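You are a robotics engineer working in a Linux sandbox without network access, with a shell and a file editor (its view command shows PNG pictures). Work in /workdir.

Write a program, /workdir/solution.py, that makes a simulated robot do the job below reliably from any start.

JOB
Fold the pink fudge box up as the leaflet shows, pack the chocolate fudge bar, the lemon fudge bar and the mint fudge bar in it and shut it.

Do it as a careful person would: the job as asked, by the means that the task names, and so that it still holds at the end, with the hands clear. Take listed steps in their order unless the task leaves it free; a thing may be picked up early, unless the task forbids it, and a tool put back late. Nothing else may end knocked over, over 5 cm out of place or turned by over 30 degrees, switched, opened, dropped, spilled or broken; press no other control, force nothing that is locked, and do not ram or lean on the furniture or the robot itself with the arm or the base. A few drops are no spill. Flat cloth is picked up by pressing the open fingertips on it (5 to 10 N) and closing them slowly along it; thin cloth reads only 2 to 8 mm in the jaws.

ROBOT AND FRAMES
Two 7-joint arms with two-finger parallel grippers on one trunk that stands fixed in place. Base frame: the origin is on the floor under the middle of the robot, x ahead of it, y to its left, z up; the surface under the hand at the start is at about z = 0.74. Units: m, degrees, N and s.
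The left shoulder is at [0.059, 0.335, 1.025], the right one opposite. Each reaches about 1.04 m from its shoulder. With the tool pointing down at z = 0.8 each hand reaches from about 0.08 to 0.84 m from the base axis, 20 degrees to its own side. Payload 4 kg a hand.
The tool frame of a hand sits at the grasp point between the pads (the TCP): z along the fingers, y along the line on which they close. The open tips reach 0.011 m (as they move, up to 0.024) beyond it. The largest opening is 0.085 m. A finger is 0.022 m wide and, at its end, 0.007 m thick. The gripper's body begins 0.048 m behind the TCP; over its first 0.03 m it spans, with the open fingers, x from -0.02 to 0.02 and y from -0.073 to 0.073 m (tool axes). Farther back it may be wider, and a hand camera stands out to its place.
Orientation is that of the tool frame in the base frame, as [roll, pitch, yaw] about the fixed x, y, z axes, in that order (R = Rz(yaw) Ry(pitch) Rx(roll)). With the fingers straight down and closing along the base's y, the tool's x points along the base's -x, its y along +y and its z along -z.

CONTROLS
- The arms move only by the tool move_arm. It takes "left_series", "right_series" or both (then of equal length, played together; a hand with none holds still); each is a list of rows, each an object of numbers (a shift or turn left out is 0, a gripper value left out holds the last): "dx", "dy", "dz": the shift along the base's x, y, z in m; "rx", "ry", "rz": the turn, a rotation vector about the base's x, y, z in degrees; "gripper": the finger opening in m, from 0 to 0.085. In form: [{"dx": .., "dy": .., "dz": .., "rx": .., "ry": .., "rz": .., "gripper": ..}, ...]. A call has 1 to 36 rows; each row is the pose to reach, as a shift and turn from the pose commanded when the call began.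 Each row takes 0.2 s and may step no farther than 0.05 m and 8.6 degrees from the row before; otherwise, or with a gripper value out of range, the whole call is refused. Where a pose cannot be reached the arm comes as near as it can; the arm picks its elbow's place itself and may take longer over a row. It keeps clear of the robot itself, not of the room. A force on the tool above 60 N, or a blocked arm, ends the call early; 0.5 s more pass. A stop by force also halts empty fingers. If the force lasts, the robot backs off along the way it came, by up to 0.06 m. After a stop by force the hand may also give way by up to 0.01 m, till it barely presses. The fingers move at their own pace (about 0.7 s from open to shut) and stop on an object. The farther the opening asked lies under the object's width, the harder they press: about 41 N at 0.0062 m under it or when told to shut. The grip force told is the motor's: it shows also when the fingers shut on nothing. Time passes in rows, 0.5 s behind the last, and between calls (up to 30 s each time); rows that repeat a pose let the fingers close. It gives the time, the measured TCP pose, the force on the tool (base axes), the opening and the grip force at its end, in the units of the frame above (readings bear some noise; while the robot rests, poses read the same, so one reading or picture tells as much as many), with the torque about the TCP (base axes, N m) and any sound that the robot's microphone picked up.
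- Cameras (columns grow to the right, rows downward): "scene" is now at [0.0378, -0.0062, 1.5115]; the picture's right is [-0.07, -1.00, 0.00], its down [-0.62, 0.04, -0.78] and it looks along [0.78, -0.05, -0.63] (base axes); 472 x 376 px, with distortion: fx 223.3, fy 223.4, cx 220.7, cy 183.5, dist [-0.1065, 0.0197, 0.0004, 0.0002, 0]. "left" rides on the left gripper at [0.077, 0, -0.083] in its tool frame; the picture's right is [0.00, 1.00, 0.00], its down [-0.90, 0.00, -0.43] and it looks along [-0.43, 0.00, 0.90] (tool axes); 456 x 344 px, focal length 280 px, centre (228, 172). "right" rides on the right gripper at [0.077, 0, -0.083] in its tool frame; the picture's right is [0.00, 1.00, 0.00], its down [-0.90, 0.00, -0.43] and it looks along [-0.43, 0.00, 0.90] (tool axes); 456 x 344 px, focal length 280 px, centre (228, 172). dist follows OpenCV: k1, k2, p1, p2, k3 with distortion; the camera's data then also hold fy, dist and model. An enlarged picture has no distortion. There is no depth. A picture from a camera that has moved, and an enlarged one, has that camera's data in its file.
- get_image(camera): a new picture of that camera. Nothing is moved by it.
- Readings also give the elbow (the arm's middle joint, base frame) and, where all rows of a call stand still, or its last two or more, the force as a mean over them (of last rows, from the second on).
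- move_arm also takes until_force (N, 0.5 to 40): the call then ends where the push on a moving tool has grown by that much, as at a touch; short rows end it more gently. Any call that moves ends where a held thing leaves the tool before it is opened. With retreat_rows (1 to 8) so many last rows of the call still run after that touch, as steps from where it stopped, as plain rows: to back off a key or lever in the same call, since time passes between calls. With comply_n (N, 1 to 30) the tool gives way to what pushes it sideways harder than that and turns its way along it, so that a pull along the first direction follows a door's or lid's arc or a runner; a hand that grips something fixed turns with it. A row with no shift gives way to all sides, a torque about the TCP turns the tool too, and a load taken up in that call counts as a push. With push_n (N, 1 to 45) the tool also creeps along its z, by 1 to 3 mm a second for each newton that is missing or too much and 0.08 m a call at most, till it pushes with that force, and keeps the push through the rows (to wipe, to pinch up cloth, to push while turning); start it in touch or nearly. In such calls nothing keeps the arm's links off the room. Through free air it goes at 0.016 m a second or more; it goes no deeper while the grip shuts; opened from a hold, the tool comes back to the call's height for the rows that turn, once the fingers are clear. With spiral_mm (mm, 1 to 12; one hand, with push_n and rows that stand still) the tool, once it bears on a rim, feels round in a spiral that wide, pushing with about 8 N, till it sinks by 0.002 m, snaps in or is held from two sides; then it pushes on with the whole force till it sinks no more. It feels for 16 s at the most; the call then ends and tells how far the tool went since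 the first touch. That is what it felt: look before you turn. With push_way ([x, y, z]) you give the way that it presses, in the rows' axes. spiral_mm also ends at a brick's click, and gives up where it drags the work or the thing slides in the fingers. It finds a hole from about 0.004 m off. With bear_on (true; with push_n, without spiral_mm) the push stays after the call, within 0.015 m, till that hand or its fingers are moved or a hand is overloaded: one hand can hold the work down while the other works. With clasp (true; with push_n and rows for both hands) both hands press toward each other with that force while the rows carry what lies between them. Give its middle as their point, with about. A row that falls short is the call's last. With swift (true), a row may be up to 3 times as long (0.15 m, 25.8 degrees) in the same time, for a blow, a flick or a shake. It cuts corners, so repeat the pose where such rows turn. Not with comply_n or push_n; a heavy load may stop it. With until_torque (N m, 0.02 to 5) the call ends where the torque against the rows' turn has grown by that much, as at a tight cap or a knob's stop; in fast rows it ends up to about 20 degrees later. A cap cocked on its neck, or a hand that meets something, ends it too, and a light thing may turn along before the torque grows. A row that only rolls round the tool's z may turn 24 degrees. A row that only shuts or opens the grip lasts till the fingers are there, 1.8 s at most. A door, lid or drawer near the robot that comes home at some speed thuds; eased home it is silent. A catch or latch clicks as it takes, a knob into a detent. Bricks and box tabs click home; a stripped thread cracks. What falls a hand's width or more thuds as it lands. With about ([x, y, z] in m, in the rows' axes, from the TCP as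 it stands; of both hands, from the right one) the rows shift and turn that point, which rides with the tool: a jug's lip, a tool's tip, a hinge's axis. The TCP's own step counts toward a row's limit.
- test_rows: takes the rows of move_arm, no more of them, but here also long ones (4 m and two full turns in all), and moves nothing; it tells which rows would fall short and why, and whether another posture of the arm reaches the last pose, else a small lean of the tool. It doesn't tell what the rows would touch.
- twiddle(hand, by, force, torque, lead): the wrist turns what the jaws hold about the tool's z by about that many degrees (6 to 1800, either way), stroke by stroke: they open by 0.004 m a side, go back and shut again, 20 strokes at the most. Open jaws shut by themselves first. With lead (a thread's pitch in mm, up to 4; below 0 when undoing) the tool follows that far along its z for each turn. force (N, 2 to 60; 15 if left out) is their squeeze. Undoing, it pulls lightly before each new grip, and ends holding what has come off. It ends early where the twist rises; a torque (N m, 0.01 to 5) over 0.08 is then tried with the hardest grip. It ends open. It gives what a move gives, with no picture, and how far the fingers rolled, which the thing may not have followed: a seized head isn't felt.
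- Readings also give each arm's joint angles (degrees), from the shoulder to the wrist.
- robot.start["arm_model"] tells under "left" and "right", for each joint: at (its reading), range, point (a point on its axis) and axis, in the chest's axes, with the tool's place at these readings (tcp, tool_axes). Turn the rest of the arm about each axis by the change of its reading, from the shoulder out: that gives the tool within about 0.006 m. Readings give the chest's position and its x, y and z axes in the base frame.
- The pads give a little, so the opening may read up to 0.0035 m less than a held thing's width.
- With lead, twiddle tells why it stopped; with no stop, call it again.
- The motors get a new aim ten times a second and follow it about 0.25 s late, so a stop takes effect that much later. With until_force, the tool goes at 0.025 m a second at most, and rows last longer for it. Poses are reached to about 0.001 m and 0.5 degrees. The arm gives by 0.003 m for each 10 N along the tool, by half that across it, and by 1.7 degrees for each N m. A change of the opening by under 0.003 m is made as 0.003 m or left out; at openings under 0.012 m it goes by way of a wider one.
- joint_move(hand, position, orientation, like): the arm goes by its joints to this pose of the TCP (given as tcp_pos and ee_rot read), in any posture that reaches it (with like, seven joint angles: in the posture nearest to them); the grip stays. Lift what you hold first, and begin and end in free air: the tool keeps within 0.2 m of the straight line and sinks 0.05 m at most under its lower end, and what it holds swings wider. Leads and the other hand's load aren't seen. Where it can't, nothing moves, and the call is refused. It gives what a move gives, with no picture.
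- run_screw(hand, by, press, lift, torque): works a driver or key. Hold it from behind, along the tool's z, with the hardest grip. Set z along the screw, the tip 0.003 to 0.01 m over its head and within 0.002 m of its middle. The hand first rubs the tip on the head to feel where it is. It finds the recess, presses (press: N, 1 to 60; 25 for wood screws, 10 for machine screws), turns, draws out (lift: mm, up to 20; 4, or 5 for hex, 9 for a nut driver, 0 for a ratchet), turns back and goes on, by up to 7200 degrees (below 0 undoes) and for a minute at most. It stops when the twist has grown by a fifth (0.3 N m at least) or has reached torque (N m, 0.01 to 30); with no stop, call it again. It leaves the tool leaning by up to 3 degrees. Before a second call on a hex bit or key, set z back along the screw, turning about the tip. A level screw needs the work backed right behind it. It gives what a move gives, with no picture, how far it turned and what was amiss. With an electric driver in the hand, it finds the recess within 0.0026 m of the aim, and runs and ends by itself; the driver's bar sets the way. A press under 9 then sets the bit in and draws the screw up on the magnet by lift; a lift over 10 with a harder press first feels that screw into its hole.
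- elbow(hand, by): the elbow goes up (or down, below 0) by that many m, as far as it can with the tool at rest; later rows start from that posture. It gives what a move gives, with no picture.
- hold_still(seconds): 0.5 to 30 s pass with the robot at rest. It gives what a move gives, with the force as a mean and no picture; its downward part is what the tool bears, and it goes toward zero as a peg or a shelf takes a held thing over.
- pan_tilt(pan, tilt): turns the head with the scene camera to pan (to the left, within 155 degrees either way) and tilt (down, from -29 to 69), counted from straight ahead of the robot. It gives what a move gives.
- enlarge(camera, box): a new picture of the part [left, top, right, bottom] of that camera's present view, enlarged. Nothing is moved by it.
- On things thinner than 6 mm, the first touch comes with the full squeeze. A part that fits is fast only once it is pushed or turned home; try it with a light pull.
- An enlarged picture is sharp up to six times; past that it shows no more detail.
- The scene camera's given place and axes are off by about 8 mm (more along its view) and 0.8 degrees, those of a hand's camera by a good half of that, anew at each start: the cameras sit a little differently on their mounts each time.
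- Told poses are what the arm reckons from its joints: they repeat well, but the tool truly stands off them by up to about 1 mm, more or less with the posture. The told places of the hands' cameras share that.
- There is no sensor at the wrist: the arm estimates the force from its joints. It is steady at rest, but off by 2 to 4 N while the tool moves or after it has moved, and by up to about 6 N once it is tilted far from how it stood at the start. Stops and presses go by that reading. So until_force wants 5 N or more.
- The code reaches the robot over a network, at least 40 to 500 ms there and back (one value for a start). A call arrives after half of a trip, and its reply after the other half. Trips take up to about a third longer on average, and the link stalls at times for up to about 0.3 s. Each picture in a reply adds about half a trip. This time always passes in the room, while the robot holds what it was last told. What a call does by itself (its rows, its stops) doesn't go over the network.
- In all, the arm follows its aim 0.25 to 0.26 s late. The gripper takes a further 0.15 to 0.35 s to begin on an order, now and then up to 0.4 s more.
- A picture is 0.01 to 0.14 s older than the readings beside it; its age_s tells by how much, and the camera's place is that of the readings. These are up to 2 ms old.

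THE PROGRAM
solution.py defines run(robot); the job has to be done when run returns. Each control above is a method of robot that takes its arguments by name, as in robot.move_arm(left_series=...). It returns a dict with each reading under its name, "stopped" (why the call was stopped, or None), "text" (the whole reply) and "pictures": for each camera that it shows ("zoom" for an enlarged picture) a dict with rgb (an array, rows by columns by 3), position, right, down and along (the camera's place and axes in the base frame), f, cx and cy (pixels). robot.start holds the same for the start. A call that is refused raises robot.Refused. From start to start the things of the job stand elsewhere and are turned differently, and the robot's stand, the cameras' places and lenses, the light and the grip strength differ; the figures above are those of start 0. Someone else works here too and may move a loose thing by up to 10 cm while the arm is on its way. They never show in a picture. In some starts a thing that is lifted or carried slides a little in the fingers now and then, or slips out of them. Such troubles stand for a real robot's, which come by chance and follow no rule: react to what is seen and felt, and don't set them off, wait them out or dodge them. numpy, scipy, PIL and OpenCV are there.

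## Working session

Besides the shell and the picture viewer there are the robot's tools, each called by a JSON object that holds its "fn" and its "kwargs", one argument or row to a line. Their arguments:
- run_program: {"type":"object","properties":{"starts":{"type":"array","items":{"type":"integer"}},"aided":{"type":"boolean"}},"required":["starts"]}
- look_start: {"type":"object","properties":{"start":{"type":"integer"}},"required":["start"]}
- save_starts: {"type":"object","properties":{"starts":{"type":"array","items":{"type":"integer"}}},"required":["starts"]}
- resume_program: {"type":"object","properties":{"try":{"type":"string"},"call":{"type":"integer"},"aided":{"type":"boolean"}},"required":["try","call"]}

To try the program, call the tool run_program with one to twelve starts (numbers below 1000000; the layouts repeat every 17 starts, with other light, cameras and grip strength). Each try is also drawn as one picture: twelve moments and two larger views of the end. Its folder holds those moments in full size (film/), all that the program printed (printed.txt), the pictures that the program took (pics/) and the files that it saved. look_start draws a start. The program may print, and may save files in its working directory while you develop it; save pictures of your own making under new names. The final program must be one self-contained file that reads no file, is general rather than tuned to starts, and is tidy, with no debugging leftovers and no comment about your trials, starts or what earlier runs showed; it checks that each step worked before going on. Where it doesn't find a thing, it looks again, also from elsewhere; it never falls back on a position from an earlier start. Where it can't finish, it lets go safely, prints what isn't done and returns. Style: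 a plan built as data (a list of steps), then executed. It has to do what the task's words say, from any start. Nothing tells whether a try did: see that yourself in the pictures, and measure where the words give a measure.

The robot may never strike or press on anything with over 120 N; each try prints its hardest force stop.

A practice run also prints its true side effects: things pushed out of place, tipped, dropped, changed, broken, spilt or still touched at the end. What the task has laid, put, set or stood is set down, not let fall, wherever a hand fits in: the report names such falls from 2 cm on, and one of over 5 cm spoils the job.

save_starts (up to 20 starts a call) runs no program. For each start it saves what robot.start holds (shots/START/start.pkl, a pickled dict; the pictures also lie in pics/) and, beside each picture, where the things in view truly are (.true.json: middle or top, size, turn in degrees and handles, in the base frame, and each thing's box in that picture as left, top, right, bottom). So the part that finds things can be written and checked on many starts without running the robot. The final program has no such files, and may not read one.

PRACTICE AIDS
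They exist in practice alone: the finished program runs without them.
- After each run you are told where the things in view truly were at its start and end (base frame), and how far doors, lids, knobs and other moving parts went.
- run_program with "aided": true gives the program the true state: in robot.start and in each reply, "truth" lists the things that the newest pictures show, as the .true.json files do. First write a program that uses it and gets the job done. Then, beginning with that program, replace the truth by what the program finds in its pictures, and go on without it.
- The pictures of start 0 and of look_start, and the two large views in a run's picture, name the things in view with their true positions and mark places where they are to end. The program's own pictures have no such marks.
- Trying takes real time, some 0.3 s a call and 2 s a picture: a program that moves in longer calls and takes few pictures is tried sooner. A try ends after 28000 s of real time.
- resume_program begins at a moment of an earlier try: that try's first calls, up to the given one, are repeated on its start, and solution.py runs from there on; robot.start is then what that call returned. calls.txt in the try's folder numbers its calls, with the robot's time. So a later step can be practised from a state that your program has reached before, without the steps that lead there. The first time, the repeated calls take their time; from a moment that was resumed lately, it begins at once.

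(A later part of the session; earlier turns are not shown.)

```bash
cd /workdir; cat src/c_card.py src/d_sight.py
```

```text
# ------------------------------------------------------------------ the card

TABLE = 0.74
CARD = 0.003
SIDE_X, EAR_Y, WING_X = 0.0816, 0.0833, 0.077          # the creases of the flat blank
FRONT_Y, TOP_Y, INNER_Y = -0.0866, -0.1377, -0.1444
BACK_Y, LID_Y, FLAP_Y = 0.0866, 0.1375, 0.3004
WALL, FLAP = 0.0508, 0.042                             # from a crease to the free edge


def across(*stations):
    """The outline through (half width, y) stations on both sides of the middle."""
    return [(x, y) for x, y in stations] + [(-x, y) for x, y in reversed(stations)]


class Panel:
    """A convex piece of the blank, hinged on its parent along the crease through `crease`."""

    def __init__(self, parent, crease, outward, outline):
        self.parent, self.crease, self.axis = parent, vec(*crease, 0), np.cross(vec(*outward, 0), Z)
        corners = np.array([(x, y, 0) for x, y in outline])
        if np.cross(corners[1] - corners[0], corners[2] - corners[1])[2] < 0:
            corners = corners[::-1]
        self.corners, self.runs = corners, np.roll(corners, -1, 0) - corners
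        self.normals = np.array([unit(np.cross(run, Z)) for run in self.runs])

    def covers(self, points, margin=0.0):
        return (points @ self.normals.T - (self.corners * self.normals).sum(1) < margin).all(-1)


def make_panels():
    panels = {
        "floor": Panel(None, (0, 0), (0, 1), across((SIDE_X, FRONT_Y), (SIDE_X, BACK_Y))),
        "front wall": Panel("floor", (0, FRONT_Y), (0, -1), across((0.083, TOP_Y), (0.083, FRONT_Y))),
        "wall top": Panel("front wall", (0, TOP_Y), (0, -1), across((0.078, INNER_Y), (0.078, TOP_Y))),
        "inner wall": Panel("wall top", (0, INNER_Y), (0, -1), across((0.0755, -0.1927), (0.078, INNER_Y))),
        "back wall": Panel("floor", (0, BACK_Y), (0, 1), across((0.083, BACK_Y), (0.083, LID_Y))),
        "lid": Panel("back wall", (0, LID_Y), (0, 1), across((WING_X, LID_Y), (WING_X, FLAP_Y))),
        "flap": Panel("lid", (0, FLAP_Y), (0, 1), across((0.071, FLAP_Y), (0.060, 0.342)))}
    side = [(SIDE_X, -EAR_Y), (0.132, -EAR_Y), (0.132, EAR_Y), (SIDE_X, EAR_Y)]
    ear = [(0.0838, EAR_Y), (0.130, EAR_Y), (0.130, 0.1228), (0.1196, 0.1418), (0.0838, 0.1418)]
    wing = [(WING_X, 0.144), (0.088, 0.1467), (0.100, 0.1575), (0.111, 0.173), (0.119, 0.190), (0.119, 0.277),
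            (WING_X, 0.2925)]
    tab = [(0.028, -0.195), (0.060, -0.195), (0.061, -0.1927), (0.027, -0.1927)]
    for where, sx in (("near", 1), ("far", -1)):
        panels[where + " side"] = Panel("floor", (sx * SIDE_X, 0), (sx, 0), [(sx * x, y) for x, y in side])
        panels[where + " wing"] = Panel("lid", (sx * WING_X, 0), (sx, 0), [(sx * x, y) for x, y in wing])
        panels[where + " tab"] = Panel("inner wall", (0, -0.1927), (0, -1), [(sx * x, y) for x, y in tab])
        for end, sy in (("front", -1), ("back", 1)):
            panels[f"{where} {end} ear"] = Panel(where + " side", (0, sy * EAR_Y), (0, sy),
                                                 [(sx * x, sy * y) for x, y in ear])
    return panels


def make_rim(panels):
    """Points along all outlines: their panel, place, outward normal and whether the card is cut there."""
    rim = []
    for index, panel in enumerate(panels.values()):
        for corner, run, normal in zip(panel.corners, panel.runs, panel.normals):
            count = int(np.linalg.norm(run) / 0.005)
            for k in range(1, count):
                point = corner + run * k / count
                cut = not any(other.covers(point + 0.0003 * normal) for other in panels.values())
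                rim.append((index, point, normal, cut))
    return [np.array(column) for column in zip(*rim)]


PANELS = make_panels()
RIM_PANEL, RIM_POINT, RIM_NORMAL, RIM_CUT = make_rim(PANELS)


class Box:
    """Where the box lies (x, y, yaw) and how far each panel is folded up."""

    def __init__(self, values, mirror):
        self.values, self.mirror = {**dict.fromkeys(PANELS, 0.0), **values}, mirror
        self.origin = vec(values["x"], values["y"], TABLE)
        self.axes = turn(Z, values["yaw"]) @ np.diag([mirror, 1, 1])

    def __getitem__(self, name):
        return self.values[name]

    def but(self, changes):
        return Box({**self.values, **changes}, self.mirror)

    def world(self, point):
        return self.origin + np.asarray(point) @ self.axes.T

    def local(self, point):
        return (point - self.origin) @ self.axes

    def frames(self):
        """For each panel the axes and the origin that take the flat blank's middle plane to the world."""
        frames = {None: (self.axes, self.world(CARD / 2 * Z))}
        for name, panel in PANELS.items():
            axes, origin = frames[panel.parent]
            folded = axes @ turn(panel.axis, self[name])
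            frames[name] = folded, origin + (axes - folded) @ panel.crease
        return [np.array(column) for column in zip(*(frames[name] for name in PANELS))]

    def faces(self, eye):
        """As frames, but for the face of each panel that is seen from the eye."""
        axes, origins = self.frames()
        facing = np.sign(((eye - origins) * axes[:, :, 2]).sum(1))
        return axes, origins + CARD / 2 * facing[:, None] * axes[:, :, 2]

    def outlines(self, eye):
        return [origin + panel.corners @ axes.T for panel, axes, origin in zip(PANELS.values(), *self.faces(eye))]

    def first_hit(self, eye, points):
        """How far along the rays from the eye to the points (1 at the points) the card is first met."""
        nearest = np.full(len(points), np.inf)
        for panel, axes, origin in zip(PANELS.values(), *self.faces(eye)):
            start, rays = (eye - origin) @ axes, (points - eye) @ axes
            part = -start[2] / np.where(np.abs(rays[:, 2]) < 1e-9, 1e-9, rays[:, 2])
            met = panel.covers(start + part[:, None] * rays, 0.0005) & (part > 0)
            nearest = np.where(met, np.minimum(nearest, part), nearest)
        return nearest


# ------------------------------------------------------------------ seeing the card

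PLACE = ("x", "y", "yaw")


def sample(image, pixels, outside=0):
    """The image's values at an array of (column, row) places."""
    flat = np.clip(pixels, -1e4, 1e4).astype(np.float32).reshape(len(pixels), -1, 2)
    values = cv2.remap(image, flat, None, cv2.INTER_LINEAR, borderValue=outside)
    return values.reshape(pixels.shape[:-1] + image.shape[2:])


def fill(image, corners, value=1):
    cv2.fillConvexPoly(image, np.round(np.clip(corners, -1e4, 1e4) * 16).astype(np.int32), value, shift=4)


class View:
    """A picture with its camera. `error` is how the camera truly sits: a shift and a turn in its own axes."""

    def __init__(self, picture, error, blockers=()):
        self.picture = picture
        self.correct(error)
        self.rgb = picture["rgb"].astype(np.float32)
        pink = cv2.GaussianBlur(self.rgb @ np.float32([1, -1.7, 0.7]), (0, 0), 0.7)
        ground, card = np.percentile(pink, [25, 96])
        self.pink = (pink - np.float32(ground)) / np.float32(max(card - ground, 35))
        self.clear = np.ones(pink.shape, np.float32)
        for centre, radius in blockers:
            depth = (centre - self.eye) @ self.axes[:, 2]
            if depth > radius:
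                pixel = self.project(centre)
                slant = np.linalg.norm(centre - self.eye) / depth
                if slant < 2.5:
                    cv2.circle(self.clear, (int(pixel[0]), int(pixel[1])), int(picture["f"] * radius * slant / depth), 0, -1)

    def correct(self, error):
        told = np.array([self.picture[k] for k in ("right", "down", "along")]).T
        self.eye, self.axes = self.picture["position"] + told @ error[:3], told @ turn(error[3:], 1)

    def project(self, points):
        seen = (points - self.eye) @ self.axes
        x, y = (seen[..., k] / np.maximum(seen[..., 2], 1e-3) for k in (0, 1))
        if "dist" in self.picture:
            k1, k2, p1, p2, k3 = self.picture["dist"]
            r = x * x + y * y
            bend = 1 + r * (k1 + r * (k2 + r * k3))
            x, y = x * bend + 2 * p1 * x * y + p2 * (r + 2 * x * x), y * bend + p1 * (r + 2 * y * y) + 2 * p2 * x * y
        f = self.picture["f"]
        return np.stack([self.picture["cx"] + f * x, self.picture["cy"] + self.picture.get("fy", f) * y], -1) - 0.5

    def rim(self, box, chosen=slice(None)):
        axes, origins = box.faces(self.eye)
        axes = axes[RIM_PANEL[chosen]]
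        points = origins[RIM_PANEL[chosen]] + np.einsum("nij,nj->ni", axes, RIM_POINT[chosen])
        return points, np.einsum("nij,nj->ni", axes, RIM_NORMAL[chosen]), axes[:, :, 2]

    def borders(self, box):
        """The rim points at which the pink should be seen to end: their numbers, pixels and outward normals."""
        points, outward, upward = self.rim(box)
        sight = (points - self.eye) / np.linalg.norm(points - self.eye, axis=1)[:, None]
        square = np.abs((sight * upward).sum(1))
        shown = (box.first_hit(self.eye, points) > 0.995) & (square > 0.12)
        free = np.isinf(box.first_hit(self.eye, points + outward * (0.004 / np.maximum(square, 0.3))[:, None]))
        flutes = RIM_CUT & ((sight * outward).sum(1) < -0.45) & (box.first_hit(self.eye, points + 0.005 * outward) > 1.01)
        pixels = self.project(points)
        run = self.project(points + 0.001 * np.cross(upward, outward)) - pixels
        normals = run[:, ::-1] * [1, -1] / np.linalg.norm(run, axis=1)[:, None].clip(1e-6)
        normals *= np.sign(((self.project(points + 0.001 * outward) - pixels) * normals).sum(1))[:, None]
        clear = np.minimum(sample(self.clear, pixels + 4 * normals), sample(self.clear, pixels - 4 * normals)) > 0.99
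        chosen = np.flatnonzero(shown & (free | flutes) & clear)
        return chosen, pixels[chosen], normals[chosen]

    def falls(self, pixels, normals, offsets):
        """How much the pink falls off, outward, at these offsets from each pixel."""
        line = pixels[:, None] + offsets[:, None] * normals[:, None]
        along = (normals[:, ::-1] * [1, -1])[:, None]
        return sum(sample(self.pink, line + k * along - normals[:, None]) -
                   sample(self.pink, line + k * along + normals[:, None]) for k in (-1, 0, 1)) / 3

    def match(self, box, window):
        """Where the pink truly ends near each border: numbers of rim points, pixels and normals."""
        chosen, pixels, normals = self.borders(box)
        if not len(chosen):
            return chosen, pixels, normals
        offsets = np.arange(-window, window + 0.1, 0.5)
        falls = self.falls(pixels, normals, offsets)
        best = np.argmax(falls * (1 - 0.5 * np.abs(offsets) / window), 1).clip(1, len(offsets) - 2)
        before, peak, after = (falls[np.arange(len(best)), best + k] for k in (-1, 0, 1))
        offset = offsets[best] + 0.25 * np.clip((after - before) / np.maximum(2 * peak - before - after, 1e-6), -2, 2)
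        good = peak > 0.15
        return chosen[good], (pixels + offset[:, None] * normals)[good], normals[good]

    def misfit(self, box, matches):
        chosen, pixels, normals = matches
        return ((self.project(self.rim(box, chosen)[0]) - pixels) * normals).sum(1)

    def support(self, box):
        """For each border, from 0 to 1, how clearly the picture has it."""
        chosen, pixels, normals = self.borders(box)
        if not len(chosen):
            return chosen, np.zeros(0)
        return chosen, np.clip(self.falls(pixels, normals, np.arange(-1.5, 1.6, 0.75)).max(1) / 0.3, 0, 1)

    def score(self, box):
        return (self.support(box)[1] - 0.45).sum()

    def trusts(self, box):
        support = self.support(box)[1]
        return len(support) > 50 and support.mean() > 0.62

    def fit(self, box, names=PLACE, windows=(10, 5, 3)):
        """The box with the named values adjusted so that its borders lie on the picture's."""
        scales = np.array([0.01 if name in "xy" else 5.0 for name in names])
        for window in windows:
            matches, start = self.match(box, window), box
            if len(matches[0]) < 20:
                break

            def moved(by):
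                return start.but({name: start[name] + step for name, step in zip(names, by * scales)})

            box = moved(least_squares(lambda by: np.r_[self.misfit(moved(by), matches), 0.5 * by], np.zeros(len(names)),
                                      loss="soft_l1", f_scale=window / 8, max_nfev=12).x)
        return box

    def search(self, box, yaws):
        """The place on the table, at one of these yaws, where the box's shape best covers the pink."""
        plan = Plan(0.005)
        pixels = self.project(plan.points)
        pink = (np.clip(sample(self.pink, pixels) * 4 - 1, 0, 1) * 2 - 1) * sample(self.clear, pixels)
        pink = cv2.copyMakeBorder(pink, 40, 40, 40, 40, cv2.BORDER_CONSTANT)
        best = (-np.inf, box)
        for yaw in yaws:
            trial = box.but({"yaw": yaw})
            shadows = [plan.cell(self.eye + (o - self.eye) * ((TABLE - self.eye[2]) / (o[:, 2:] - self.eye[2])))
                       for o in trial.outlines(self.eye)]
            low, high = np.vstack(shadows).min(0), np.vstack(shadows).max(0)
            shape = np.zeros(np.ceil(high - low + 1).astype(int)[::-1], np.float32)
            for shadow in shadows:
                fill(shape, shadow - low)
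            _, score, _, corner = cv2.minMaxLoc(cv2.matchTemplate(pink, shape, cv2.TM_CCORR))
            dy, dx = (np.array(corner) - 40 - low) * plan.pitch
            best = max(best, (score, trial.but({"x": box["x"] + dx, "y": box["y"] + dy})), key=lambda b: b[0])
        return best[1]

    def scan(self, box, name):
        """The box with this one fold at the angle that the picture supports best."""
        trials = [box.but({name: angle}) for angle in np.r_[box[name], -6:130:3]]
        return max(trials, key=lambda trial: self.score(trial) - 0.02 * abs(trial[name] - box[name]))


class Plan:
    """A grid over the table top, rows along x and columns along y."""

    LOW, HIGH = vec(0.25, -0.65), vec(1.0, 0.65)

    def __init__(self, pitch):
        self.pitch = pitch
        x, y = np.meshgrid(*(np.arange(low, high, pitch) for low, high in zip(self.LOW, self.HIGH)), indexing="ij")
        self.points = np.stack([x, y, np.full_like(x, TABLE)], -1)

    def cell(self, points):
        return ((points[..., :2] - self.LOW) / self.pitch)[..., ::-1]


def calibrate(box, views, spreads, move_box):
    """Find how cameras truly sit from their views ({camera: [views]}) of the flat blank, and where it lies."""
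    cameras = list(views)
    scales = np.r_[0.01, 0.01, 1.0, np.concatenate([np.repeat(spreads, 3) for _ in cameras])]
    weights = np.r_[np.full(3, 0.1 if move_box else 1e4), np.full(6 * len(cameras), 2.0)]
    every = [view for camera in cameras for view in views[camera]]

    def apply(guess):
        values = guess * scales
        errors = dict(zip(cameras, values[3:].reshape(-1, 6)))
        for camera in cameras:
            for view in views[camera]:
                view.correct(errors[camera])
        return box.but({name: box[name] + by for name, by in zip(PLACE, values)}), errors

    def misfit(guess):
        trial = apply(guess)[0]
        return np.concatenate([view.misfit(trial, m) for view, m in zip(every, matches)] + [guess * weights])

    guess = np.zeros(len(scales))
    matches = [view.match(view.fit(view.search(box, box["yaw"] + np.arange(-4, 5, 2))), 5) for view in every]
    for window in (5, 3, 3):
        guess = least_squares(misfit, guess, loss="soft_l1", f_scale=0.5, max_nfev=15).x
        matches = [view.match(apply(guess)[0], window) for view in every]
    return apply(guess)
```

```bash
cd /workdir; cat lib.py dev.py
```

```text
import numpy as np, cv2
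from scipy.spatial.transform import Rotation as Rot
np.set_printoptions(precision=4, suppress=True, linewidth=200)
A=np.array
def unit(v): v=A(v,float); return v/np.linalg.norm(v)
def Rz(a): return Rot.from_euler('z',a,degrees=True).as_matrix()
def Rx(a): return Rot.from_euler('x',a,degrees=True).as_matrix()
def Ry(a): return Rot.from_euler('y',a,degrees=True).as_matrix()
def reach(w):
    lat=0.0376-(0.085-w)/2
    return 0.011+(np.sqrt(0.05715**2-lat**2)-0.04304)*0.013/0.0141
def frame(z,x):
    z=unit(z); x=A(x,float); x=unit(x-z*(x@z)); return np.c_[x,np.cross(z,x),z]
def extra(r): return ' | '.join(l for l in r['text'].split('\n') if not l.startswith(('time_s','left_','right_','chest','head','left joints','right joints')))
class Rob:
    strict=True
    def __init__(s,robot):
        s.r=robot; s.last=robot.start; s.p={}; s.R={}; s.g={}; s.T={}; s.n=0
        for h in ('left','right'):
            s.sync(h); s.g[h]=s.last[h+'_grip_width']
        s.note(s.last)
    def note(s,r):
        for t in r.get('truth',[]): s.T[t['name'].replace('pink fudge ','').replace('box ','')]=t
    def pos(s,h): return A(s.last[h+'_tcp_pos'])
    def rot(s,h): return Rot.from_euler('xyz',s.last[h+'_ee_rot'],degrees=True).as_matrix()
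    def force(s,h): return A(s.last[h+'_force'])
    def sync(s,h): s.p[h]=s.pos(h); s.R[h]=s.rot(h)
    def call(s,name,**kw):
        r=getattr(s.r,name)(**kw); s.n+=1
        if 'left_tcp_pos' in r: s.last=r
        s.note(r); return r
    def go(s,left=None,right=None,step=0.04,astep=8.0,**kw):
        """each: list of (p,R,g); lists of equal length"""
        W={h:w for h,w in (('left',left),('right',right)) if w is not None}
        W={h:(w if isinstance(w,list) else [w]) for h,w in W.items()}
        n=max(len(w) for w in W.values())
        cur={h:(s.p[h],s.R[h],s.g[h]) for h in W}; rows={h:[] for h in W}
        for i in range(n):
            tg={}; k=1
            for h,w in W.items():
                t=w[min(i,len(w)-1)]
                t=tuple(cur[h][j] if (j>=len(t) or t[j] is None) else t[j] for j in range(3)); t=(A(t[0],float),t[1],t[2])
                rv=Rot.from_matrix(t[1]@cur[h][1].T).as_rotvec(); tg[h]=(t,rv)
                k=max(k,int(np.ceil(np.linalg.norm(t[0]-cur[h][0])/step-1e-6)),int(np.ceil(np.degrees(np.linalg.norm(rv))/astep-1e-6)))
            for h,(t,rv) in tg.items():
                c=cur[h]
                for j in range(1,k+1):
                    f=j/k; rows[h].append((c[0]+(t[0]-c[0])*f,Rot.from_rotvec(rv*f).as_matrix()@c[1],t[2]))
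                cur[h]=t
        N=len(next(iter(rows.values())))
        a=-36
        while a+36<N:
            a+=36; args={}
            for h in W:
                L=[]
                for p,R,g in rows[h][a:a+36]:
                    d=p-s.p[h]; rv=Rot.from_matrix(R@s.R[h].T).as_rotvec(degrees=True)
                    L.append(dict(dx=d[0],dy=d[1],dz=d[2],rx=rv[0],ry=rv[1],rz=rv[2],gripper=float(np.clip(g,0,0.085))))
                args[h+'_series']=[{k:float(v) for k,v in l.items()} for l in L]
            r=s.call('move_arm',**args,**kw)
            for h in W: s.p[h],s.R[h],s.g[h]=rows[h][min(a+35,N-1)]
            if r['stopped']:
                print('  STOP',r['stopped'][:70])
                for h in W: s.sync(h)
                if 'held thing' in r['stopped']:
                    import re
                    a+=min(int(re.search(r'row (\d+)',r['stopped']).group(1)),N-a-1)-36; continue
                break
            if 'push_n' in kw:
                for h in W: s.sync(h)
            for h in W:
                e=np.linalg.norm(s.pos(h)-s.p[h])
                if 'out of reach' in r['text'] or 'short by' in r['text'] or e>0.03:
                    print('  OFF',h,s.pos(h)-s.p[h],extra(r))
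                    if s.strict and e>0.01: raise RuntimeError('short')
        return r
    def test(s,**W):
        args={}
        for h,w in W.items():
            L=[]
            for p,R,g in (w if isinstance(w,list) else [w]):
                d=p-s.p[h]; rv=Rot.from_matrix(R@s.R[h].T).as_rotvec(degrees=True)
                L.append({k:float(v) for k,v in dict(dx=d[0],dy=d[1],dz=d[2],rx=rv[0],ry=rv[1],rz=rv[2],gripper=g).items()})
            args[h+'_series']=L
        return s.call('test_rows',**args)
    def mv(s,h,w,**kw): return s.go(**{h:w},**kw)
    def pic(s,cam,name=None,box=None):
        r=s.call('get_image',camera=cam) if box is None else s.call('enlarge',camera=cam,box=[int(b) for b in box])
        p=next(iter(r['pictures'].values()))
        if name: cv2.imwrite(name+'.png',p['rgb'][:,:,::-1])
        return p
    def ang(s,tag=''):
        tr={t['name'].replace('pink fudge ','').replace('box ',''):t for t in s.last.get('truth',[])}
        b=tr.get('box')
        print(f'[{s.n}] t={s.last["time_s"]:.0f}',tag,{n:t['now'] for n,t in tr.items() if 'now' in t and abs(t['now'])>0.6}, b and (b['centre'],b['yaw'],b['tilt']),'F',s.force('left'),s.force('right'))
def project(p,X):
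    d=A(X,float)-p['position']; x=d@p['right']/(d@p['along']); y=d@p['down']/(d@p['along'])
    if 'dist' in p:
        k=p['dist']; r=x*x+y*y; s=1+k[0]*r+k[1]*r*r
        x,y=x*s+2*k[2]*x*y+k[3]*(r+2*x*x), y*s+k[2]*(r+2*y*y)+2*k[3]*x*y
    return np.stack([p['cx']+p['f']*x,p['cy']+p.get('fy',p['f'])*y],-1)
def zoom(b,X,name=None,half=60,cam='scene'):
    if not hasattr(b,'scene'): b.scene=b.pic('scene')
    u,v=project(b.scene,X)
    return b.pic('scene',name,[max(0,u-half),max(0,v-half*.8),min(472,u+half),min(376,v+half*.8)])
def tipose(tip,z,x,g):
    R=frame(z,x); return (A(tip)-R[:,2]*reach(g),R,g)
def sd(a): return np.sin(np.radians(a))
def cd(a): return np.cos(np.radians(a))
class Arm:
    def __init__(s,start,h):
        m=start['arm_model'][h]; C=A(start['chest axes']).T; o=A(start['chest position'])
        s.h=h; s.at=A(m['at']); s.lim=A(m['range']); s.pt=A(m['point'])@C.T+o; s.ax=A([unit(a) for a in A(m['axis'])@C.T])
        s.tcp=C@A(m['tcp'])+o; U,_,V=np.linalg.svd(C@A(m['tool_axes']).T); s.R0=U@V
    def fk(s,q):
        R=np.eye(3); t=np.zeros(3); P=[];X=[]
        Rs=Rot.from_rotvec(s.ax*np.radians(A(q)-s.at)[:,None]).as_matrix()
        for i in range(7):
            P.append(R@s.pt[i]+t); X.append(R@s.ax[i])
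            t=t+R@(s.pt[i]-Rs[i]@s.pt[i]); R=R@Rs[i]
        return R@s.tcp+t,R@s.R0,A(P),A(X)
    def ik(s,p,R,q0,it=60,pull=None):
        q=A(q0,float).copy()
        for k in range(it):
            a,Ra,P,X=s.fk(q); e=np.r_[p-a,0.3*Rot.from_matrix(R@Ra.T).as_rotvec()]
            J=np.r_[np.cross(X,a-P).T,0.3*X.T]; Ji=J.T@np.linalg.inv(J@J.T+1e-4*np.eye(6)); d=Ji@e
            if pull is not None and k<it-8: d=d+(np.eye(7)-Ji@J)@np.radians(pull(q,P))
            elif np.linalg.norm(e)<1e-5: break
            d=d*min(1,0.4/max(1e-9,np.abs(d).max()))
            q=np.clip(q+np.degrees(d),s.lim[:,0]+1,s.lim[:,1]-1)
        return q,np.linalg.norm(e)
    def margin(s,q): return np.minimum(q-s.lim[:,0],s.lim[:,1]-q).min()
    def best(s,p,R):
        out=[]; home=A([-10,40,-45,80,25,70,0.])
        for j7 in (-150,-50,50,150):
            q0=home.copy(); q0[6]=j7
            q,e=s.ik(p,R,q0,pull=lambda q,P:0.3*(home-q)*A([1,1,1,0,.3,.3,0]))
            out.append((e>1e-3,-min(s.margin(q),30),np.abs(q-home)[:6].sum(),q))
        out.sort(key=lambda o:o[:3]); return out[0][3],not out[0][0]
def jmove(b,h,pose,like=None):
    if not hasattr(b,'arm'): b.arm={k:Arm(b.r.start,k) for k in ('left','right')}
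    p,R,g=pose
    if like is None: like,ok=b.arm[h].best(p,R)
    r=b.call('joint_move',hand=h,position=[float(v) for v in p],orientation=[float(v) for v in Rot.from_matrix(R).as_euler('xyz',degrees=True)],like=[float(v) for v in like])
    b.p[h]=A(p); b.R[h]=R
    print('  jmove',h,np.round(like),r[h+'_joint angles'],b.pos(h)-p,extra(r))
    if g is not None and abs(g-b.g[h])>0.001: b.mv(h,(None,None,g))
def turnpath(b,h,pose,n=12):
    if not hasattr(b,'arm'): b.arm={k:Arm(b.r.start,k) for k in ('left','right')}
    p,R,g=pose; q0=A(b.last[h+'_joint angles']); q1,ok=b.arm[h].best(p,R)
    R0=b.R[h]
    sw=Rot.align_vectors([R[:,2]],[R0[:,2]])[0]
    D=(sw.as_matrix()@R0).T@R; roll=np.degrees(np.arctan2(D[1,0],D[0,0]))
    sg=np.sign(b.arm[h].ax[6]@b.arm[h].R0[:,2]); want=(q1[6]-q0[6])*sg
    roll+=360*np.round((want-roll)/360)
    return [(b.p[h]+(p-b.p[h])*f,Rot.from_rotvec(sw.as_rotvec()*f).as_matrix()@R0@Rz(roll*f),g) for f in np.linspace(0,1,n+1)[1:]]
def turn(b,**W):
    r=b.go(**{h:turnpath(b,h,w) for h,w in W.items()})
    if 0: print('  turn',{h:b.last[h+'_joint angles'] for h in W})
from lib import *
class Job(Rob):
    only=None
    def __init__(b,robot):
        super().__init__(robot); b.scene=b.pic('scene'); b.locate()
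    def locate(b):
        box=b.T['box']; b.c=A(box['centre']); b.c[2]=0.74; R=Rz(box['yaw'])
        if R[0,0]>0: R[:,0]*=-1; b.F,b.K='right','left'
        else: b.F,b.K='left','right'
        b.B=R
    def W(b,x,y,z): return b.c+b.B@A([x,y,z])
    def P(b,tip,z,x,g=0): return tipose(b.W(*tip),b.B@A(z),b.B@A(x),g)
    def st(b,tag,h=None,names=None):
        box=b.T['box']; tr={t['name'].replace('pink fudge ','').replace('box ',''):t for t in b.last.get('truth',[])}
        s=''
        if h: s=f'tip {np.round(b.B.T@(b.pos(h)+b.rot(h)[:,2]*reach(b.last[h+"_grip_width"])-b.c)*1000,1)} g {b.last[h+"_grip_width"]*1000:.1f} F {np.round(b.B.T@b.force(h),1)}'
        ab=lambda n:''.join(w[0] for w in n.split()) if n not in('lid','lid flap') else n[-4:]
        print(f'[{b.n}] {tag}',s,'box',np.round(b.B.T@(A(box['centre'])-b.c)*1000),box['yaw'],box['tilt'],' '.join(f"{ab(n)}={t['now']:.0f}" for n,t in tr.items() if 'now' in t and abs(t['now'])>1.5 and (not b.only or ab(n) in b.only)))
    def snap(b,name,at=(0,0,0.02),half=50): zoom(b,b.W(*at),name,half)
    def hold(b,h,x,y,lean,depth=0.014):
        """lean: degrees, + leans toward +y"""
        z=[0,-sd(lean),-cd(lean)]; xx=[0,np.sign(lean),0]
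        top=b.P((x,y,0.10 if y<0.1 else 0.15),z,xx)
        turn(b,**{h:top})
        p,R,g=b.P((x,y,0.008),z,xx)
        b.mv(h,[(p+[0,0,0.01],R,g),(p,R,g)])
        r=b.mv(h,[(p,R,g)]*8,push_n=32,push_way=[0,0,-1],bear_on=True)
        b.held=(h,p,R)
    def unhold(b):
        h,p,R=b.held; b.mv(h,(b.p[h]+[0,0,0.03],),step=0.006); q=b.p[h]+[0,0,0.1]; b.mv(h,[(q,)]*3); print('resync',b.pos(h)-b.p[h]); b.sync(h)
    def park(b,h,y):
        b.mv(h,(b.p[h]+[0,0,max(0,0.92-b.p[h][2])],)); p=b.W(0.03,y,0.2); b.mv(h,(p,))
    def side(b,s,y=0.02):
        b.locate()
        h=b.K; g=0.02; L=0.0508; hx=0.0816; z0=-0.0005; r=L-0.011
        R=lambda x,z: b.P((s*(x+0.011),y,z),[0,0,-1],[1,0,0],g)
        arc=lambda a: R(hx+r*cd(a),z0+r*sd(a))
        turn(b,**{h:R(0.14,0.1)})
        b.mv(h,[R(0.14,0.02),R(0.14,z0),R(0.14,z0)])
        b.mv(h,arc(0),step=0.004); b.st('edge',h)
        b.mv(h,[arc(a) for a in range(6,157,6)]); b.call('hold_still',seconds=8); b.st('top',h)
        b.mv(h,[arc(a) for a in range(132,60,-12)]+[R(0.115,0.04),R(0.115,0.1)]); b.st('rel',h)
    def ear(b,h,sx,sy,amax=152):
        r=0.042; z=0.018
        def peg(a):
            d=A([-sx*sd(a),sy*cd(a)]); n=A([sx*cd(a),sy*sd(a)])
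            return A([sx*0.0816,sy*0.0833])+r*d+(0.0015+0.011*abs(n[0])+0.007*abs(n[1]))*n
        R=lambda q,z: b.P((q[0],q[1],z),[0,0,-1],[1,0,0],0)
        q0=(sx*0.128,sy*0.125); b.locate()
        turn(b,**{h:R(q0,0.09)})
        b.mv(h,[R(q0,z)]+[R(peg(a),z) for a in np.linspace(0,amax,17)]); b.call('hold_still',seconds=6); b.st('ear',h)
        b.mv(h,[R(peg(a),z) for a in np.linspace(amax,70,7)]+[R(peg(70),0.09)]); b.st('rel',h)
    def tip(b,h): return b.B.T@(b.pos(h)+b.rot(h)[:,2]*reach(b.last[h+"_grip_width"])-b.c)
    def front1(b,amax=75):
        h=b.F; lean=10; b.locate()
        def P(a,g,up=0):
            M=Rx(a); o=A([0,-0.0866,0.0015])
            z=M@A([0,-sd(lean),-cd(lean)]); t=o+M@(A([0.0826,-0.025,0.02])-o)+[0,0,0.002*min(1,a/10)+up]
            p,R,_=b.P(t,z,M@A([0,1,0]),0); return p,R,g
        turn(b,**{h:P(0,0.04,0.09)})
        b.mv(h,[P(0,0.04),P(0,0.04),P(0,0),P(0,0)]); b.st('grip',h)
        b.mv(h,[P(a,0) for a in range(0,amax+1,5)]); b.call('hold_still',seconds=5); b.st('top',h); b.snap('e',(0,-0.1,0.05),80)
        b.mv(h,[P(a,0) for a in range(amax,-1,-5)]+[P(0,0),P(0,0.04),P(0,0.04),P(0,0.04,0.09)]); b.st('rel',h); b.snap('f3',(0,-0.1,0.02))
    def raise_front(b,th0=35):
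        h=b.F
        def R(u,v,t):
            z=A([0,sd(t),-cd(t)]); x=A([0,cd(t),sd(t)])
            return b.P(A([0,-0.0866+u,0.0015+v])-0.011*x,z,-x,0.02)
        def arc(th,ps,t,back=0):
            q=0.0511*A([-cd(th),sd(th)])+0.034*A([-cd(th+ps),sd(th+ps)])+0.0015*A([-sd(th+ps),-cd(th+ps)])
            return R(q[0]-back,q[1],t)
        p,Q,g=arc(th0-10,0,35,0.04); turn(b,**{h:(p+[0,0,0.1],Q,g)})
        b.mv(h,[arc(th0-10,0,35,0.04),arc(th0-10,0,35)]); b.st('under',h)
        b.mv(h,[arc(t,0,np.interp(t,[55,90],[35,15])) for t in range(th0-5,91,5)]); b.st('90',h)
        b.mv(h,[arc(90,t,np.interp(t,[0,95],[15,-15])) for t in range(0,46,5)]); b.st('45',h)
        b.mv(h,[arc(90,t,np.interp(t,[0,95],[15,-15])) for t in range(45,96,5)]); b.call('hold_still',seconds=4); b.st('95',h); b.snap('e',(0,-0.1,0.02))
        b.mv(h,[arc(90,t,np.interp(t,[0,95],[15,-15])) for t in range(90,-1,-10)]+[arc(90,0,15,0.06)]); b.st('rel',h)
    def vee(b,a,al,g):
        """a = (u,v) inner tip corner of the outer finger relative to front hinge"""
        e=A([cd(al),sd(al)]); m=A(a)+e*g/2
        return b.P((0,-0.0866+m[0],0.0015+m[1]),[0,sd(al),-cd(al)],[1,0,0],g)
    def front2(b):
        h=b.F; r=0.034
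        def w(ps,du=0,dv=0):
            p2=min(ps,90)
            q=A([0.0067*sd(p2),0.0511+0.0067*cd(p2)])+np.interp(ps,[70,170],[0.031,0.04])*A([sd(ps),cd(ps)])+0.0015*A([-cd(ps),sd(ps)])
            a=A([-0.0015,min(r,q[1])]); d=q-a
            return b.vee(a+[du,dv],np.degrees(np.arctan2(d[1],d[0])),np.linalg.norm(d))
        turn(b,**{h:w(65,-0.07,0.04)})
        b.mv(h,[w(65,-0.07,0.005),w(65,-0.045,0.005)]); b.st('near',h); b.snap('g0',(0,-0.1,0.02))
        b.mv(h,[w(65,-0.02,0.005),w(65)],step=0.004); b.st('up',h); b.snap('g1',(0,-0.1,0.02))
        for T in (65,90,115,140,160):
            r_=b.mv(h,[w(ps) for ps in np.arange(T+2.5,min(T+26,181),2.5)]); b.st('ps%d'%(T+25),h); print(extra(r_).replace('stops so far',''),end='')
        r=b.mv(h,[(None,None,0)]*3); print(extra(r)); b.st('pinch',h); b.snap('g2',(0,-0.1,0.02))
        b.mv(h,[(None,None,0.04)]*3); b.mv(h,(b.p[h]+[0,0,0.1],)); b.st('rel',h); b.snap('h',(0,-0.1,0.02))
    def sweep(b,h,o,d,L,amax,xx,hold=6):
        g=0.02; z0=-0.0015; o=A(o); d=A(d)
        R=lambda u,z: b.P((*(o+d*(u+0.011)),z),[0,0,-1],xx,g)
        turn(b,**{h:R(L+0.008,0.1)})
        b.mv(h,[R(L+0.008,0.02),R(L+0.008,z0),R(L+0.008,z0)])
        u=L-0.009
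        for i in range(3):
            b.mv(h,[R(u,z0)]*2,step=0.004); b.st('edge',h); e=(b.tip(h)[:2]-o)@d-0.011
            if e-u>0.007: break
            u-=(0.009-(e-u))*1.5
        c=e-L; r=u-c
        arc=lambda a: R(c+r*cd(a),z0+r*sd(a))
        b.mv(h,[arc(a) for a in np.linspace(0,amax,27)]); b.call('hold_still',seconds=hold); b.st('top',h)
        b.mv(h,[arc(a) for a in np.linspace(amax,amax*0.45,7)]+[R(0.05,0.04),R(0.05,0.1)]); b.st('rel',h)
    def raise_lid(b,amax=65):
        h=b.K; lean=35; b.locate()
        def P(a,g,up=0):
            M=Rx(a); o=A([0,0.0866,0.0015])
            z=M@A([0,-sd(lean),-cd(lean)]); t=o+M@(A([0.079,0.235,0.02])-o)+[0,0,up]
            p,R,_=b.P(t,z,M@A([0,-1,0]),0); return p,R,g
        turn(b,**{h:P(0,0.04,0.09)})
        b.mv(h,[P(0,0.04),P(0,0.04),P(0,0),P(0,0)]); b.st('grip',h)
        b.mv(h,[P(a,0) for a in range(0,amax+1,5)]); b.call('hold_still',seconds=6); b.st('top',h)
        b.mv(h,[P(a,0) for a in range(amax,24,-5)]+[P(25,0),P(25,0.04),P(25,0.04),P(25,0.04,0.1)]); b.st('rel',h)
    def shift(b,dx,dy):
        h=b.F; b.locate()
        def P(z,g,x=0,y=0):
            p,R,_=b.P((x,-0.0833+y,z),[0,0,-1],[1,0,0],0.009); return p,R,g
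        turn(b,**{h:P(0.1,0.04)})
        b.mv(h,[P(0.025,0.04),P(0.025,0.04),P(0.025,0),P(0.025,0),P(0.027,0),P(0.027,0,dx,dy),P(0.025,0,dx,dy),P(0.025,0,dx,dy),P(0.025,0.04,dx,dy),P(0.025,0.04,dx,dy),P(0.12,0.04,dx,dy)],step=0.02)
        b.st('shift',h); b.locate()
    def pitch_back(b,amax=75):
        h=b.K; lean=-10; b.locate()
        def P(a,g,up=0):
            M=Rx(-a); o=A([0,0.0866,0.0015])
            z=M@A([0,-sd(lean),-cd(lean)]); t=o+M@(A([0.0816,0.025,0.02])-o)+[0,0,0.002*min(1,a/10)+up]
            p,R,_=b.P(t,z,M@A([0,-1,0]),0); return p,R,g
        turn(b,**{h:P(0,0.04,0.09)})
        b.mv(h,[P(0,0.04),P(0,0.04),P(0,0),P(0,0)]); b.st('grip',h)
        b.mv(h,[P(a,0) for a in range(0,amax+1,5)]); b.call('hold_still',seconds=5); b.st('top',h); b.snap('e',(0,0.1,0.05),80)
        b.mv(h,[P(a,0) for a in range(amax,-1,-5)]+[P(0,0),P(0,0.04),P(0,0.04),P(0,0.04,0.2)]); b.st('rel',h)
    def lidpose(b,bw,la,t,back=0,a=0.135,dy=0,lead=False):
        q=A([0.0866+dy,0.0015])+0.051*A([cd(bw),sd(bw)])+a*A([cd(bw+la),sd(bw+la)])+(0.0015+back)*A([sd(bw+la),-cd(bw+la)])
        z=A([0,-sd(t),-cd(t)]); x=A([0,-cd(t),sd(t)]); n=A([0,-sd(bw+la),cd(bw+la)])
        return b.P(A([0,q[0],q[1]])-0.011*np.clip((x@n)/0.15,-1,1)*x,z,x,0)
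    def pack(b,name,y):
        b.locate(); t=b.T[name]; c=A(t['centre']); best=None
        if not hasattr(b,'arm'): b.arm={k:Arm(b.r.start,k) for k in ('left','right')}
        for h in('left','right'):
            for yaw in (t['yaw'],t['yaw']+180):
                for be in range(-30,31,2):
                    for al in range(-5,41,5):
                        Q=Rx(be)@Ry(-al)@np.diag([1,-1,-1.]); R=Rz(yaw)@Q
                        if np.linalg.norm(c-R[:,2]*0.31-b.arm[h].pt[1]*0-A([0.058,0.335*(1 if h=='left' else -1),1.025]))<0.718:
                            k=3*abs(be)+abs(al)
                            if best is None or k<best[0]: best=(k,h,yaw,be,al,Q)
        k,h,yaw,be,al,Q=best; print(name,best[:5])
        def P(c,yaw,g,up=0):
            R=Rz(yaw)@Q; p=c+R[:,2]*(0.005-reach(0.034)); return p+[0,0,up],R,g
        turn(b,**{h:P(c,yaw,0.055,0.1)})
        b.mv(h,[P(c,yaw,0.055,0.02),P(c,yaw,0.055),P(c,yaw,0.055),P(c,yaw,0.03),P(c,yaw,0.03)]); f0=b.force(h); b.st('grip',h)
        b.mv(h,[P(c,yaw,0.03,0.07)]*2); b.call('hold_still',seconds=1); print(b.force(h)-f0,b.last[h+'_grip_force'],b.T[name])
        d=b.W(0,y,0.016); by=np.degrees(np.arctan2(b.B[1,0],b.B[0,0]))
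        y2=by+180 if al>10 else min((by,by+180),key=lambda v:abs((v-yaw+180)%360-180))
        turn(b,**{h:P(d,y2,0.03,0.07)})
        b.mv(h,[P(d,y2,0.03,0.01)]); b.mv(h,[P(d,y2,0.03)]*2,step=0.004); b.st('set',h)
        b.mv(h,[P(d,y2,0.042)]*2+[P(d,y2,0.042,0.12)]); b.st('rel',h); t=b.T[name]; print(b.B.T@(A(t['centre'])-b.c),t['yaw'],t['tilt'])
        b.park(h,-0.3 if h==b.F else 0.35)
    def backstop(b):
        h=b.F; b.locate(); t=25
        P=lambda dy,z: b.P((0,-0.0885-0.011*cd(t)-dy,z),[0,sd(t),-cd(t)],[0,-1,0],0.08)
        turn(b,**{h:P(0.02,0.1)}); b.mv(h,[P(0.02,0.018),P(0,0.018)])
    def shut(b):
        h=b.K; b.locate(); th0=b.T['back wall']['now']
        tl=lambda bw,la: np.interp(bw+la,[90,180],[35,20])
        p,R,g=b.lidpose(th0,0,35,0,0.145); p[2]-=0.015; p2=p+b.B@A([0,0.05,0]); turn(b,**{h:(p2+[0,0,0.12],R,g)})
        b.mv(h,[(p2,R,g),(p,R,g)],step=0.01); b.st('under',h)
        for T,U in ((th0,50),(50,90)):
            b.mv(h,[b.lidpose(t,0,35,0,0.145,lead=True) for t in np.linspace(T,U,10)]); b.st(U,h)
        for T,U in ((0,20),(20,40),(40,55),(55,70),(70,80),(80,90),(90,93)):
            r=b.mv(h,[b.lidpose(90,t,tl(90,t),0,0.145) for t in np.linspace(T,U,7)]); b.st(U,h); print(extra(r),end='')
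            if U in(40,70,90): b.snap('s%d'%U,(0,0,0.05),50)
        b.call('hold_still',seconds=10)
        b.mv(h,[b.lidpose(90,90,20,0.02),b.lidpose(90,90,20,0.12)]); b.st('rel',h); b.call('hold_still',seconds=10); b.st('end',h); b.call('hold_still',seconds=30); b.st('end',h); b.snap('t',(0,0,0.05),50)
    def flappose(b,la,ps,t,back=0,d=0.022,dy=0):
        An=90+la+ps
        q=A([0.0866+dy,0.0525])+0.163*A([cd(90+la),sd(90+la)])+d*A([cd(An),sd(An)])+(0.0015+back)*A([sd(An),-cd(An)])
        z=A([0,sd(t),-cd(t)]); x=A([0,cd(t),sd(t)])
        return b.P(A([0,q[0],q[1]])-0.011*x,z,-x,0.02)
    def shut2(b):
        h=b.K; b.locate(); th0=b.T['back wall']['now']; a=0.125
        p,R,g=b.lidpose(th0,0,35,0,0.145); p[2]-=0.015; p2=p+b.B@A([0,0.05,0]); turn(b,**{h:(p2+[0,0,0.12],R,g)})
        b.mv(h,[(p2,R,g),(p,R,g)],step=0.01); b.st('under',h)
        b.mv(h,[b.lidpose(t,0,35,0,np.interp(t,[th0,90],[0.145,a])) for t in np.linspace(th0,90,18)]); b.st(90,h)
        b.mv(h,[b.lidpose(90,t,35,0,a) for t in np.linspace(0,60,18)]); b.st(60,h)
        b.snap('s0',(0,0,0.06),50)
    def tuck(b):
        h=b.F; b.locate(); ps=b.T['lid flap']['now']; la=b.T['lid']['now']; a=0.125
        b.mv(h,(b.p[h]+b.B@A([0,-0.04,0.01]),)); turn(b,**{h:b.flappose(la,ps,25,0.04)})
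        b.mv(h,[b.flappose(la,ps,25,0.005),b.flappose(la+2,ps+5,25),b.flappose(la+2,ps+5,25)],step=0.01); b.st('on',h); b.snap('s1',(0,0,0.06),50)
        t=25; P=lambda dy,z: b.P((0,0.0881+0.011*cd(t)+dy,z),[0,-sd(t),-cd(t)],[0,1,0],0.06)
        b.mv(b.K,[b.lidpose(90,60,35,0.03,a)]); turn(b,**{b.K:P(0.04,0.12)}); b.mv(b.K,[P(0.03,0.025),P(0,0.025),P(0,0.025)],step=0.02); b.st('behind',b.K); b.snap('s2',(0,0,0.06),50)
        b.mv(h,[b.flappose(62,p,np.interp(p,[60,110],[25,12]),dy=np.interp(p,[60,110],[0,0.006])) for p in np.linspace(ps+5,108,10)]*1); b.st('in',h); b.st('',b.K); b.snap('s3',(0,0,0.06),50)
        b.mv(h,[b.flappose(l,108,12,dy=0.006) for l in np.linspace(62,79,8)]); b.st('down',h); b.st('',b.K); b.snap('s4',(0,0,0.06),50)
        b.mv(h,[b.flappose(79,108,12,0.012)],step=0.005); b.st('off',h)
        Q=lambda z: b.P((0,-0.055,z),[0,sd(12),-cd(12)],[0,-1,0],0.02)
        b.mv(h,[(b.p[h]+[0,0,0.04],),Q(0.095)]); b.st('over',h)
        b.mv(h,[Q(0.054),Q(0.054)],step=0.006); b.st('press',h); b.call('hold_still',seconds=10)
        b.mv(h,[Q(0.07),Q(0.15)]); b.st('rel',h); b.mv(b.K,[P(0.03,0.03),P(0.03,0.15)]); b.st('free')
        for i in range(2): b.call('hold_still',seconds=30); b.st('end',h)
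        b.snap('t',(0,0,0.05),40)
```

```bash
cd /workdir; cat runs/037_start16/solution.py; echo ------; cat runs/038_start16/solution.py; echo ------; cat runs/036_start16/solution.py; echo -----; cat runs/044_start16/solution.py; echo ------; cat solution.py; echo -----; cat vt.py t4.py lay.py mont.py
```

```text
import sys
sys.path.insert(0,'/workdir')
from dev import *
def run(robot):
    b=Job(robot); b.held=(b.K,0,0); b.only=('fw','wt','iw','rs','ls','bw'); h=b.F
    def w(ps,a):
        q=A([0.0067,0.0511])+a*A([sd(ps),cd(ps)])+0.0015*A([-cd(ps),sd(ps)])
        return b.vee((-0.0015,q[1]),0,q[0]+0.0015)
    b.mv(h,[w(145,0.041),w(150,0.043),w(155,0.044),w(155,0.044)]); b.st('155',h)
    for i,g in enumerate((0.024,0.020,0.016,0.012,0.008,0.0)):
        p=b.vee((-0.0015,0.012+0.003*(i+1)),0,max(g,0.0095))
        r=b.mv(h,[(p[0],p[1],None),(p[0],p[1],g),(p[0],p[1],g)]); b.st(g,h); print(extra(r))
    b.snap('g2',(0,-0.1,0.02))
    p=b.vee((-0.0015,0.012),0,0.0095); r=b.mv(h,[(p[0],p[1],None)]*3,step=0.004); b.st('down',h); print(extra(r))
    r=b.mv(h,[(None,None,0.012)]*3); b.st('open',h); print(extra(r))
    b.mv(h,[(None,None,0.04)]*3); b.mv(h,(b.p[h]+[0,0,0.1],)); b.st('rel',h); b.snap('h',(0,-0.1,0.02))
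------
import sys
sys.path.insert(0,'/workdir')
from dev import *
def run(robot):
    b=Job(robot); b.held=(b.K,0,0); b.only=('fw','wt','iw','rs','ls','bw'); h=b.F
    P=lambda z: b.P((0,-0.082,z),[0,0,-1],[1,0,0],0)
    b.mv(h,[P(0.1),P(0.1),P(0.06)])
    for z in (0.05,0.045,0.04,0.035):
        r=b.mv(h,[P(z)]*3,step=0.004); b.st(z,h); print(extra(r),[k for k in r if 'sound' in k])
    b.call('hold_still',seconds=8)
    b.mv(h,[P(0.06),P(0.1)]); b.st('rel',h); b.unhold(); b.park(b.K,0.2); b.park(b.F,-0.3); b.snap('h',(0,-0.05,0.02),35); b.st('end')
------
import sys
sys.path.insert(0,'/workdir')
from dev import *
def run(robot):
    b=Job(robot); b.held=(b.K,0,0); b.only=('fw','wt','iw','rs','ls','bw')
    b.raise_front(); b.front2(); b.unhold(); b.st('end')
-----
import sys
sys.path.insert(0,'/workdir')
from dev import *
def run(robot):
    b=Job(robot); b.only=('bw','lid','flap','rlw','llw')
    b.hold(b.F,0,0.21,-35); b.st('held')
    b.locate(); b.sweep(b.K,(-0.077,0.25),(-1,0),0.042,157,[1,0,0],5)
    b.locate(); b.sweep(b.K,(0.077,0.25),(1,0),0.042,157,[1,0,0],5)
    b.locate(); b.sweep(b.K,(0,0.3004),(0,1),0.042,105,[0,1,0],1)
    b.unhold(); b.park(b.F,-0.3); b.st('free')
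    b.raise_lid()
    b.backstop(); b.shut2(); b.tuck()
------
import pickle
exec(open('/workdir/src/a_base.py').read()+open('/workdir/src/b_hands.py').read())
def run(robot):
    H=Hands(robot); log=[]
    def pic(cam,box=None):
        r=H.call('get_image',camera=cam) if box is None else H.call('enlarge',camera=cam,box=box)
        p=next(iter(r['pictures'].values())); log.append(dict(cam=cam,pic=p,truth=r.get('truth'),reading={k:v for k,v in H.reading.items() if k not in('pictures','truth')})); return r
    for h in SIDE: H.park(h)
    H.call('pan_tilt',pan=0,tilt=55)
    r=pic('scene'); b=[t for t in r['truth'] if t['name']=='pink fudge box'][0]
    pic('scene',[80,100,310,283])
    c=vec(*b['centre']); B=turn(Z,b['yaw'])
    for h in SIDE:
        for roll,dy in((-75,-0.06),(0,0),(75,0.06)):
            at=c+B@vec(0,0.05,0.24)+vec(0,dy,0); at[0]=min(at[0],0.53); at[1]=SIDE[h]*max(SIDE[h]*(at[1]-dy),0.02)+dy
            H.travel(h,Pose(at,turn(Z,roll)@DOWN,0)); pic(h)
        H.park(h)
    p=log[0]['pic']; d=c+B@vec(0,0.07,0)-p['position']; u=p['cx']+p['f']*(d@p['right'])/(d@p['along']); v=p['cy']+p['f']*(d@p['down'])/(d@p['along'])
    pic('scene',[int(u-80),int(v-64),int(u+80),int(v+64)])
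    h='left' if c[1]>0 else 'right'
    P=lambda d,z,a=0: Pose(vec(c[0]+d,c[1],z+fingertips(0.06)),turn(Z,a)@DOWN,0.06)
    H.travel(h,P(0,0.80)); H.move(h,[P(0,0.755)]*2); print(H.move(h,[P(0,0.73)],until_force=6),H.tip(h),H.force(h))
    z=H.tip(h)[2]
    H.move(h,[P(0,z-0.009)]*2,step=0.004); print(H.tip(h),H.force(h))
    H.move(h,[P(-0.03,z-0.009,10)]*3,step=0.004); print(H.tip(h),H.force(h))
    H.move(h,[P(-0.03,z+0.01,10)],step=0.004); H.park(h)
    r=pic('scene',[80,100,310,283]); b2=[t for t in r['truth'] if t['name']=='pink fudge box'][0]; print(b['centre'],b['yaw'],b2['centre'],b2['yaw'])
    pickle.dump((robot.start['arm_model'],log),open('log.pkl','wb'))
-----
import pickle,sys,time,glob
exec(''.join(open(f).read() for f in sorted(glob.glob('/workdir/src/[abcd]_*.py'))))
np.set_printoptions(precision=2,suppress=True,linewidth=200,legacy="1.25")
def overlay(v,box,sc=2):
    im=cv2.resize(v.picture['rgb'][:,:,::-1]*(0.6+0.4*v.clear[...,None]),None,fx=sc,fy=sc,interpolation=cv2.INTER_CUBIC).clip(0,255).astype(np.uint8)
    ch,px,n=v.borders(box); su=v.support(box)[1]
    for p,s in zip(px,su): cv2.circle(im,tuple(int(round(k*16)) for k in ((p+.5)*sc-.5)),20,(255,0,0) if s>.5 else (0,255,255),-1,shift=4)
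    return im
def own(reading,h):
    R=Rotation.from_euler('xyz',reading[h+'_ee_rot'],degrees=True).as_matrix(); p=vec(*reading[h+'_tcp_pos'])
    return [(p+R@vec(0,y,z),r) for y,z,r in((0,.015,.018),(0,0,.02),(0,-.02,.024),(.04,-.035,.025),(-.04,-.035,.025))]
def mirror_of(yaw): return 1 if cos(yaw)<0 else -1
def survey(log):
    v=View(log[0]['pic'],np.zeros(6))
    b=v.search(Box(dict(x=.55,y=0,yaw=0),1),np.arange(0,360,5)); b=Box(b.values,mirror_of(b['yaw'])); b=v.fit(b)
    V={h:[View(l['pic'],np.zeros(6),own(l['reading'],h)) for l in log if l['cam']==h] for h in SIDE}
    return b,V
from vt import *
from lay import layout
def shot(i):
    st=pickle.load(open(f'shots/{i}/start.pkl','rb')); T=layout(i); t=T['pink fudge box']
    b=Box(dict(x=t['centre'][0],y=t['centre'][1],yaw=t['yaw']),mirror_of(t['yaw']))
    v=View(st['pictures']['scene'],np.zeros(6)); _,E=calibrate(b,{'scene':[v]},(0.008,0.8),False)
    return st,T,b,v
if __name__=='__main__':
  ims=[]
  for i in range(17):
    st,T,b,v=shot(i); P=Plan(0.01); g=sample(v.rgb,v.project(P.points[25:55,35:95])).reshape(-1,3); g=g[sample(v.pink,v.project(P.points[25:55,35:95])).ravel()<.3]
    tab=np.median(g,0); o=f'{i} {tab.round()}'
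    for n in('chocolate','lemon','mint'):
        t=T[n+' fudge bar']; c=vec(*t['centre'])+.013*Z; d=turn(Z,t['yaw'])@X
        q=sample(v.rgb,v.project(np.array([c+.04*d,c-.04*d]))).mean(0)/tab
        o+=f' {n[:2]} {np.log([q[0]/q[1],q[2]/q[1],q[1]])}'
    q=sample(v.rgb,v.project(b.world(vec(0,0,0))[None]))[0]/tab; o+=f' pink {np.log([q[0]/q[1],q[2]/q[1],q[1]])}'
    print(o)
import pickle,json,glob,numpy as np
def layout(i):
    T={}
    for f in glob.glob(f'shots/{i}/pics/*.true.json'):
        d=json.load(open(f)); d=d if isinstance(d,list) else d.get('things',d)
        for t in d: T.setdefault(t['name'],t)
    return T
import sys,cv2,numpy as np,glob
# usage: mont.py run name1 name2 ... -> v/m.png
d=sorted(glob.glob('runs/%s*'%sys.argv[1]))[-1] if sys.argv[1]!='.' else sorted(glob.glob('runs/*'))[-1]
fs=[]
for n in sys.argv[2:]: fs+=sorted(glob.glob(f'{d}/{n}.png'))
nc=2 if len(fs)<=4 else 3 if len(fs)<=9 else 4
w=600 if nc==2 else 456 if nc==3 else 380; h=int(w*.77)
ims=[]
for f in fs:
    im=cv2.resize(cv2.imread(f),(w,h),interpolation=cv2.INTER_CUBIC); cv2.putText(im,f.split('/')[-1][:-4],(5,18),0,0.55,(255,0,0),2); ims.append(im)
while len(ims)%nc: ims.append(np.zeros_like(ims[0]))
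cv2.imwrite('v/m.png',np.vstack([np.hstack(ims[i:i+nc]) for i in range(0,len(ims),nc)]))
print(d,len(fs))
```

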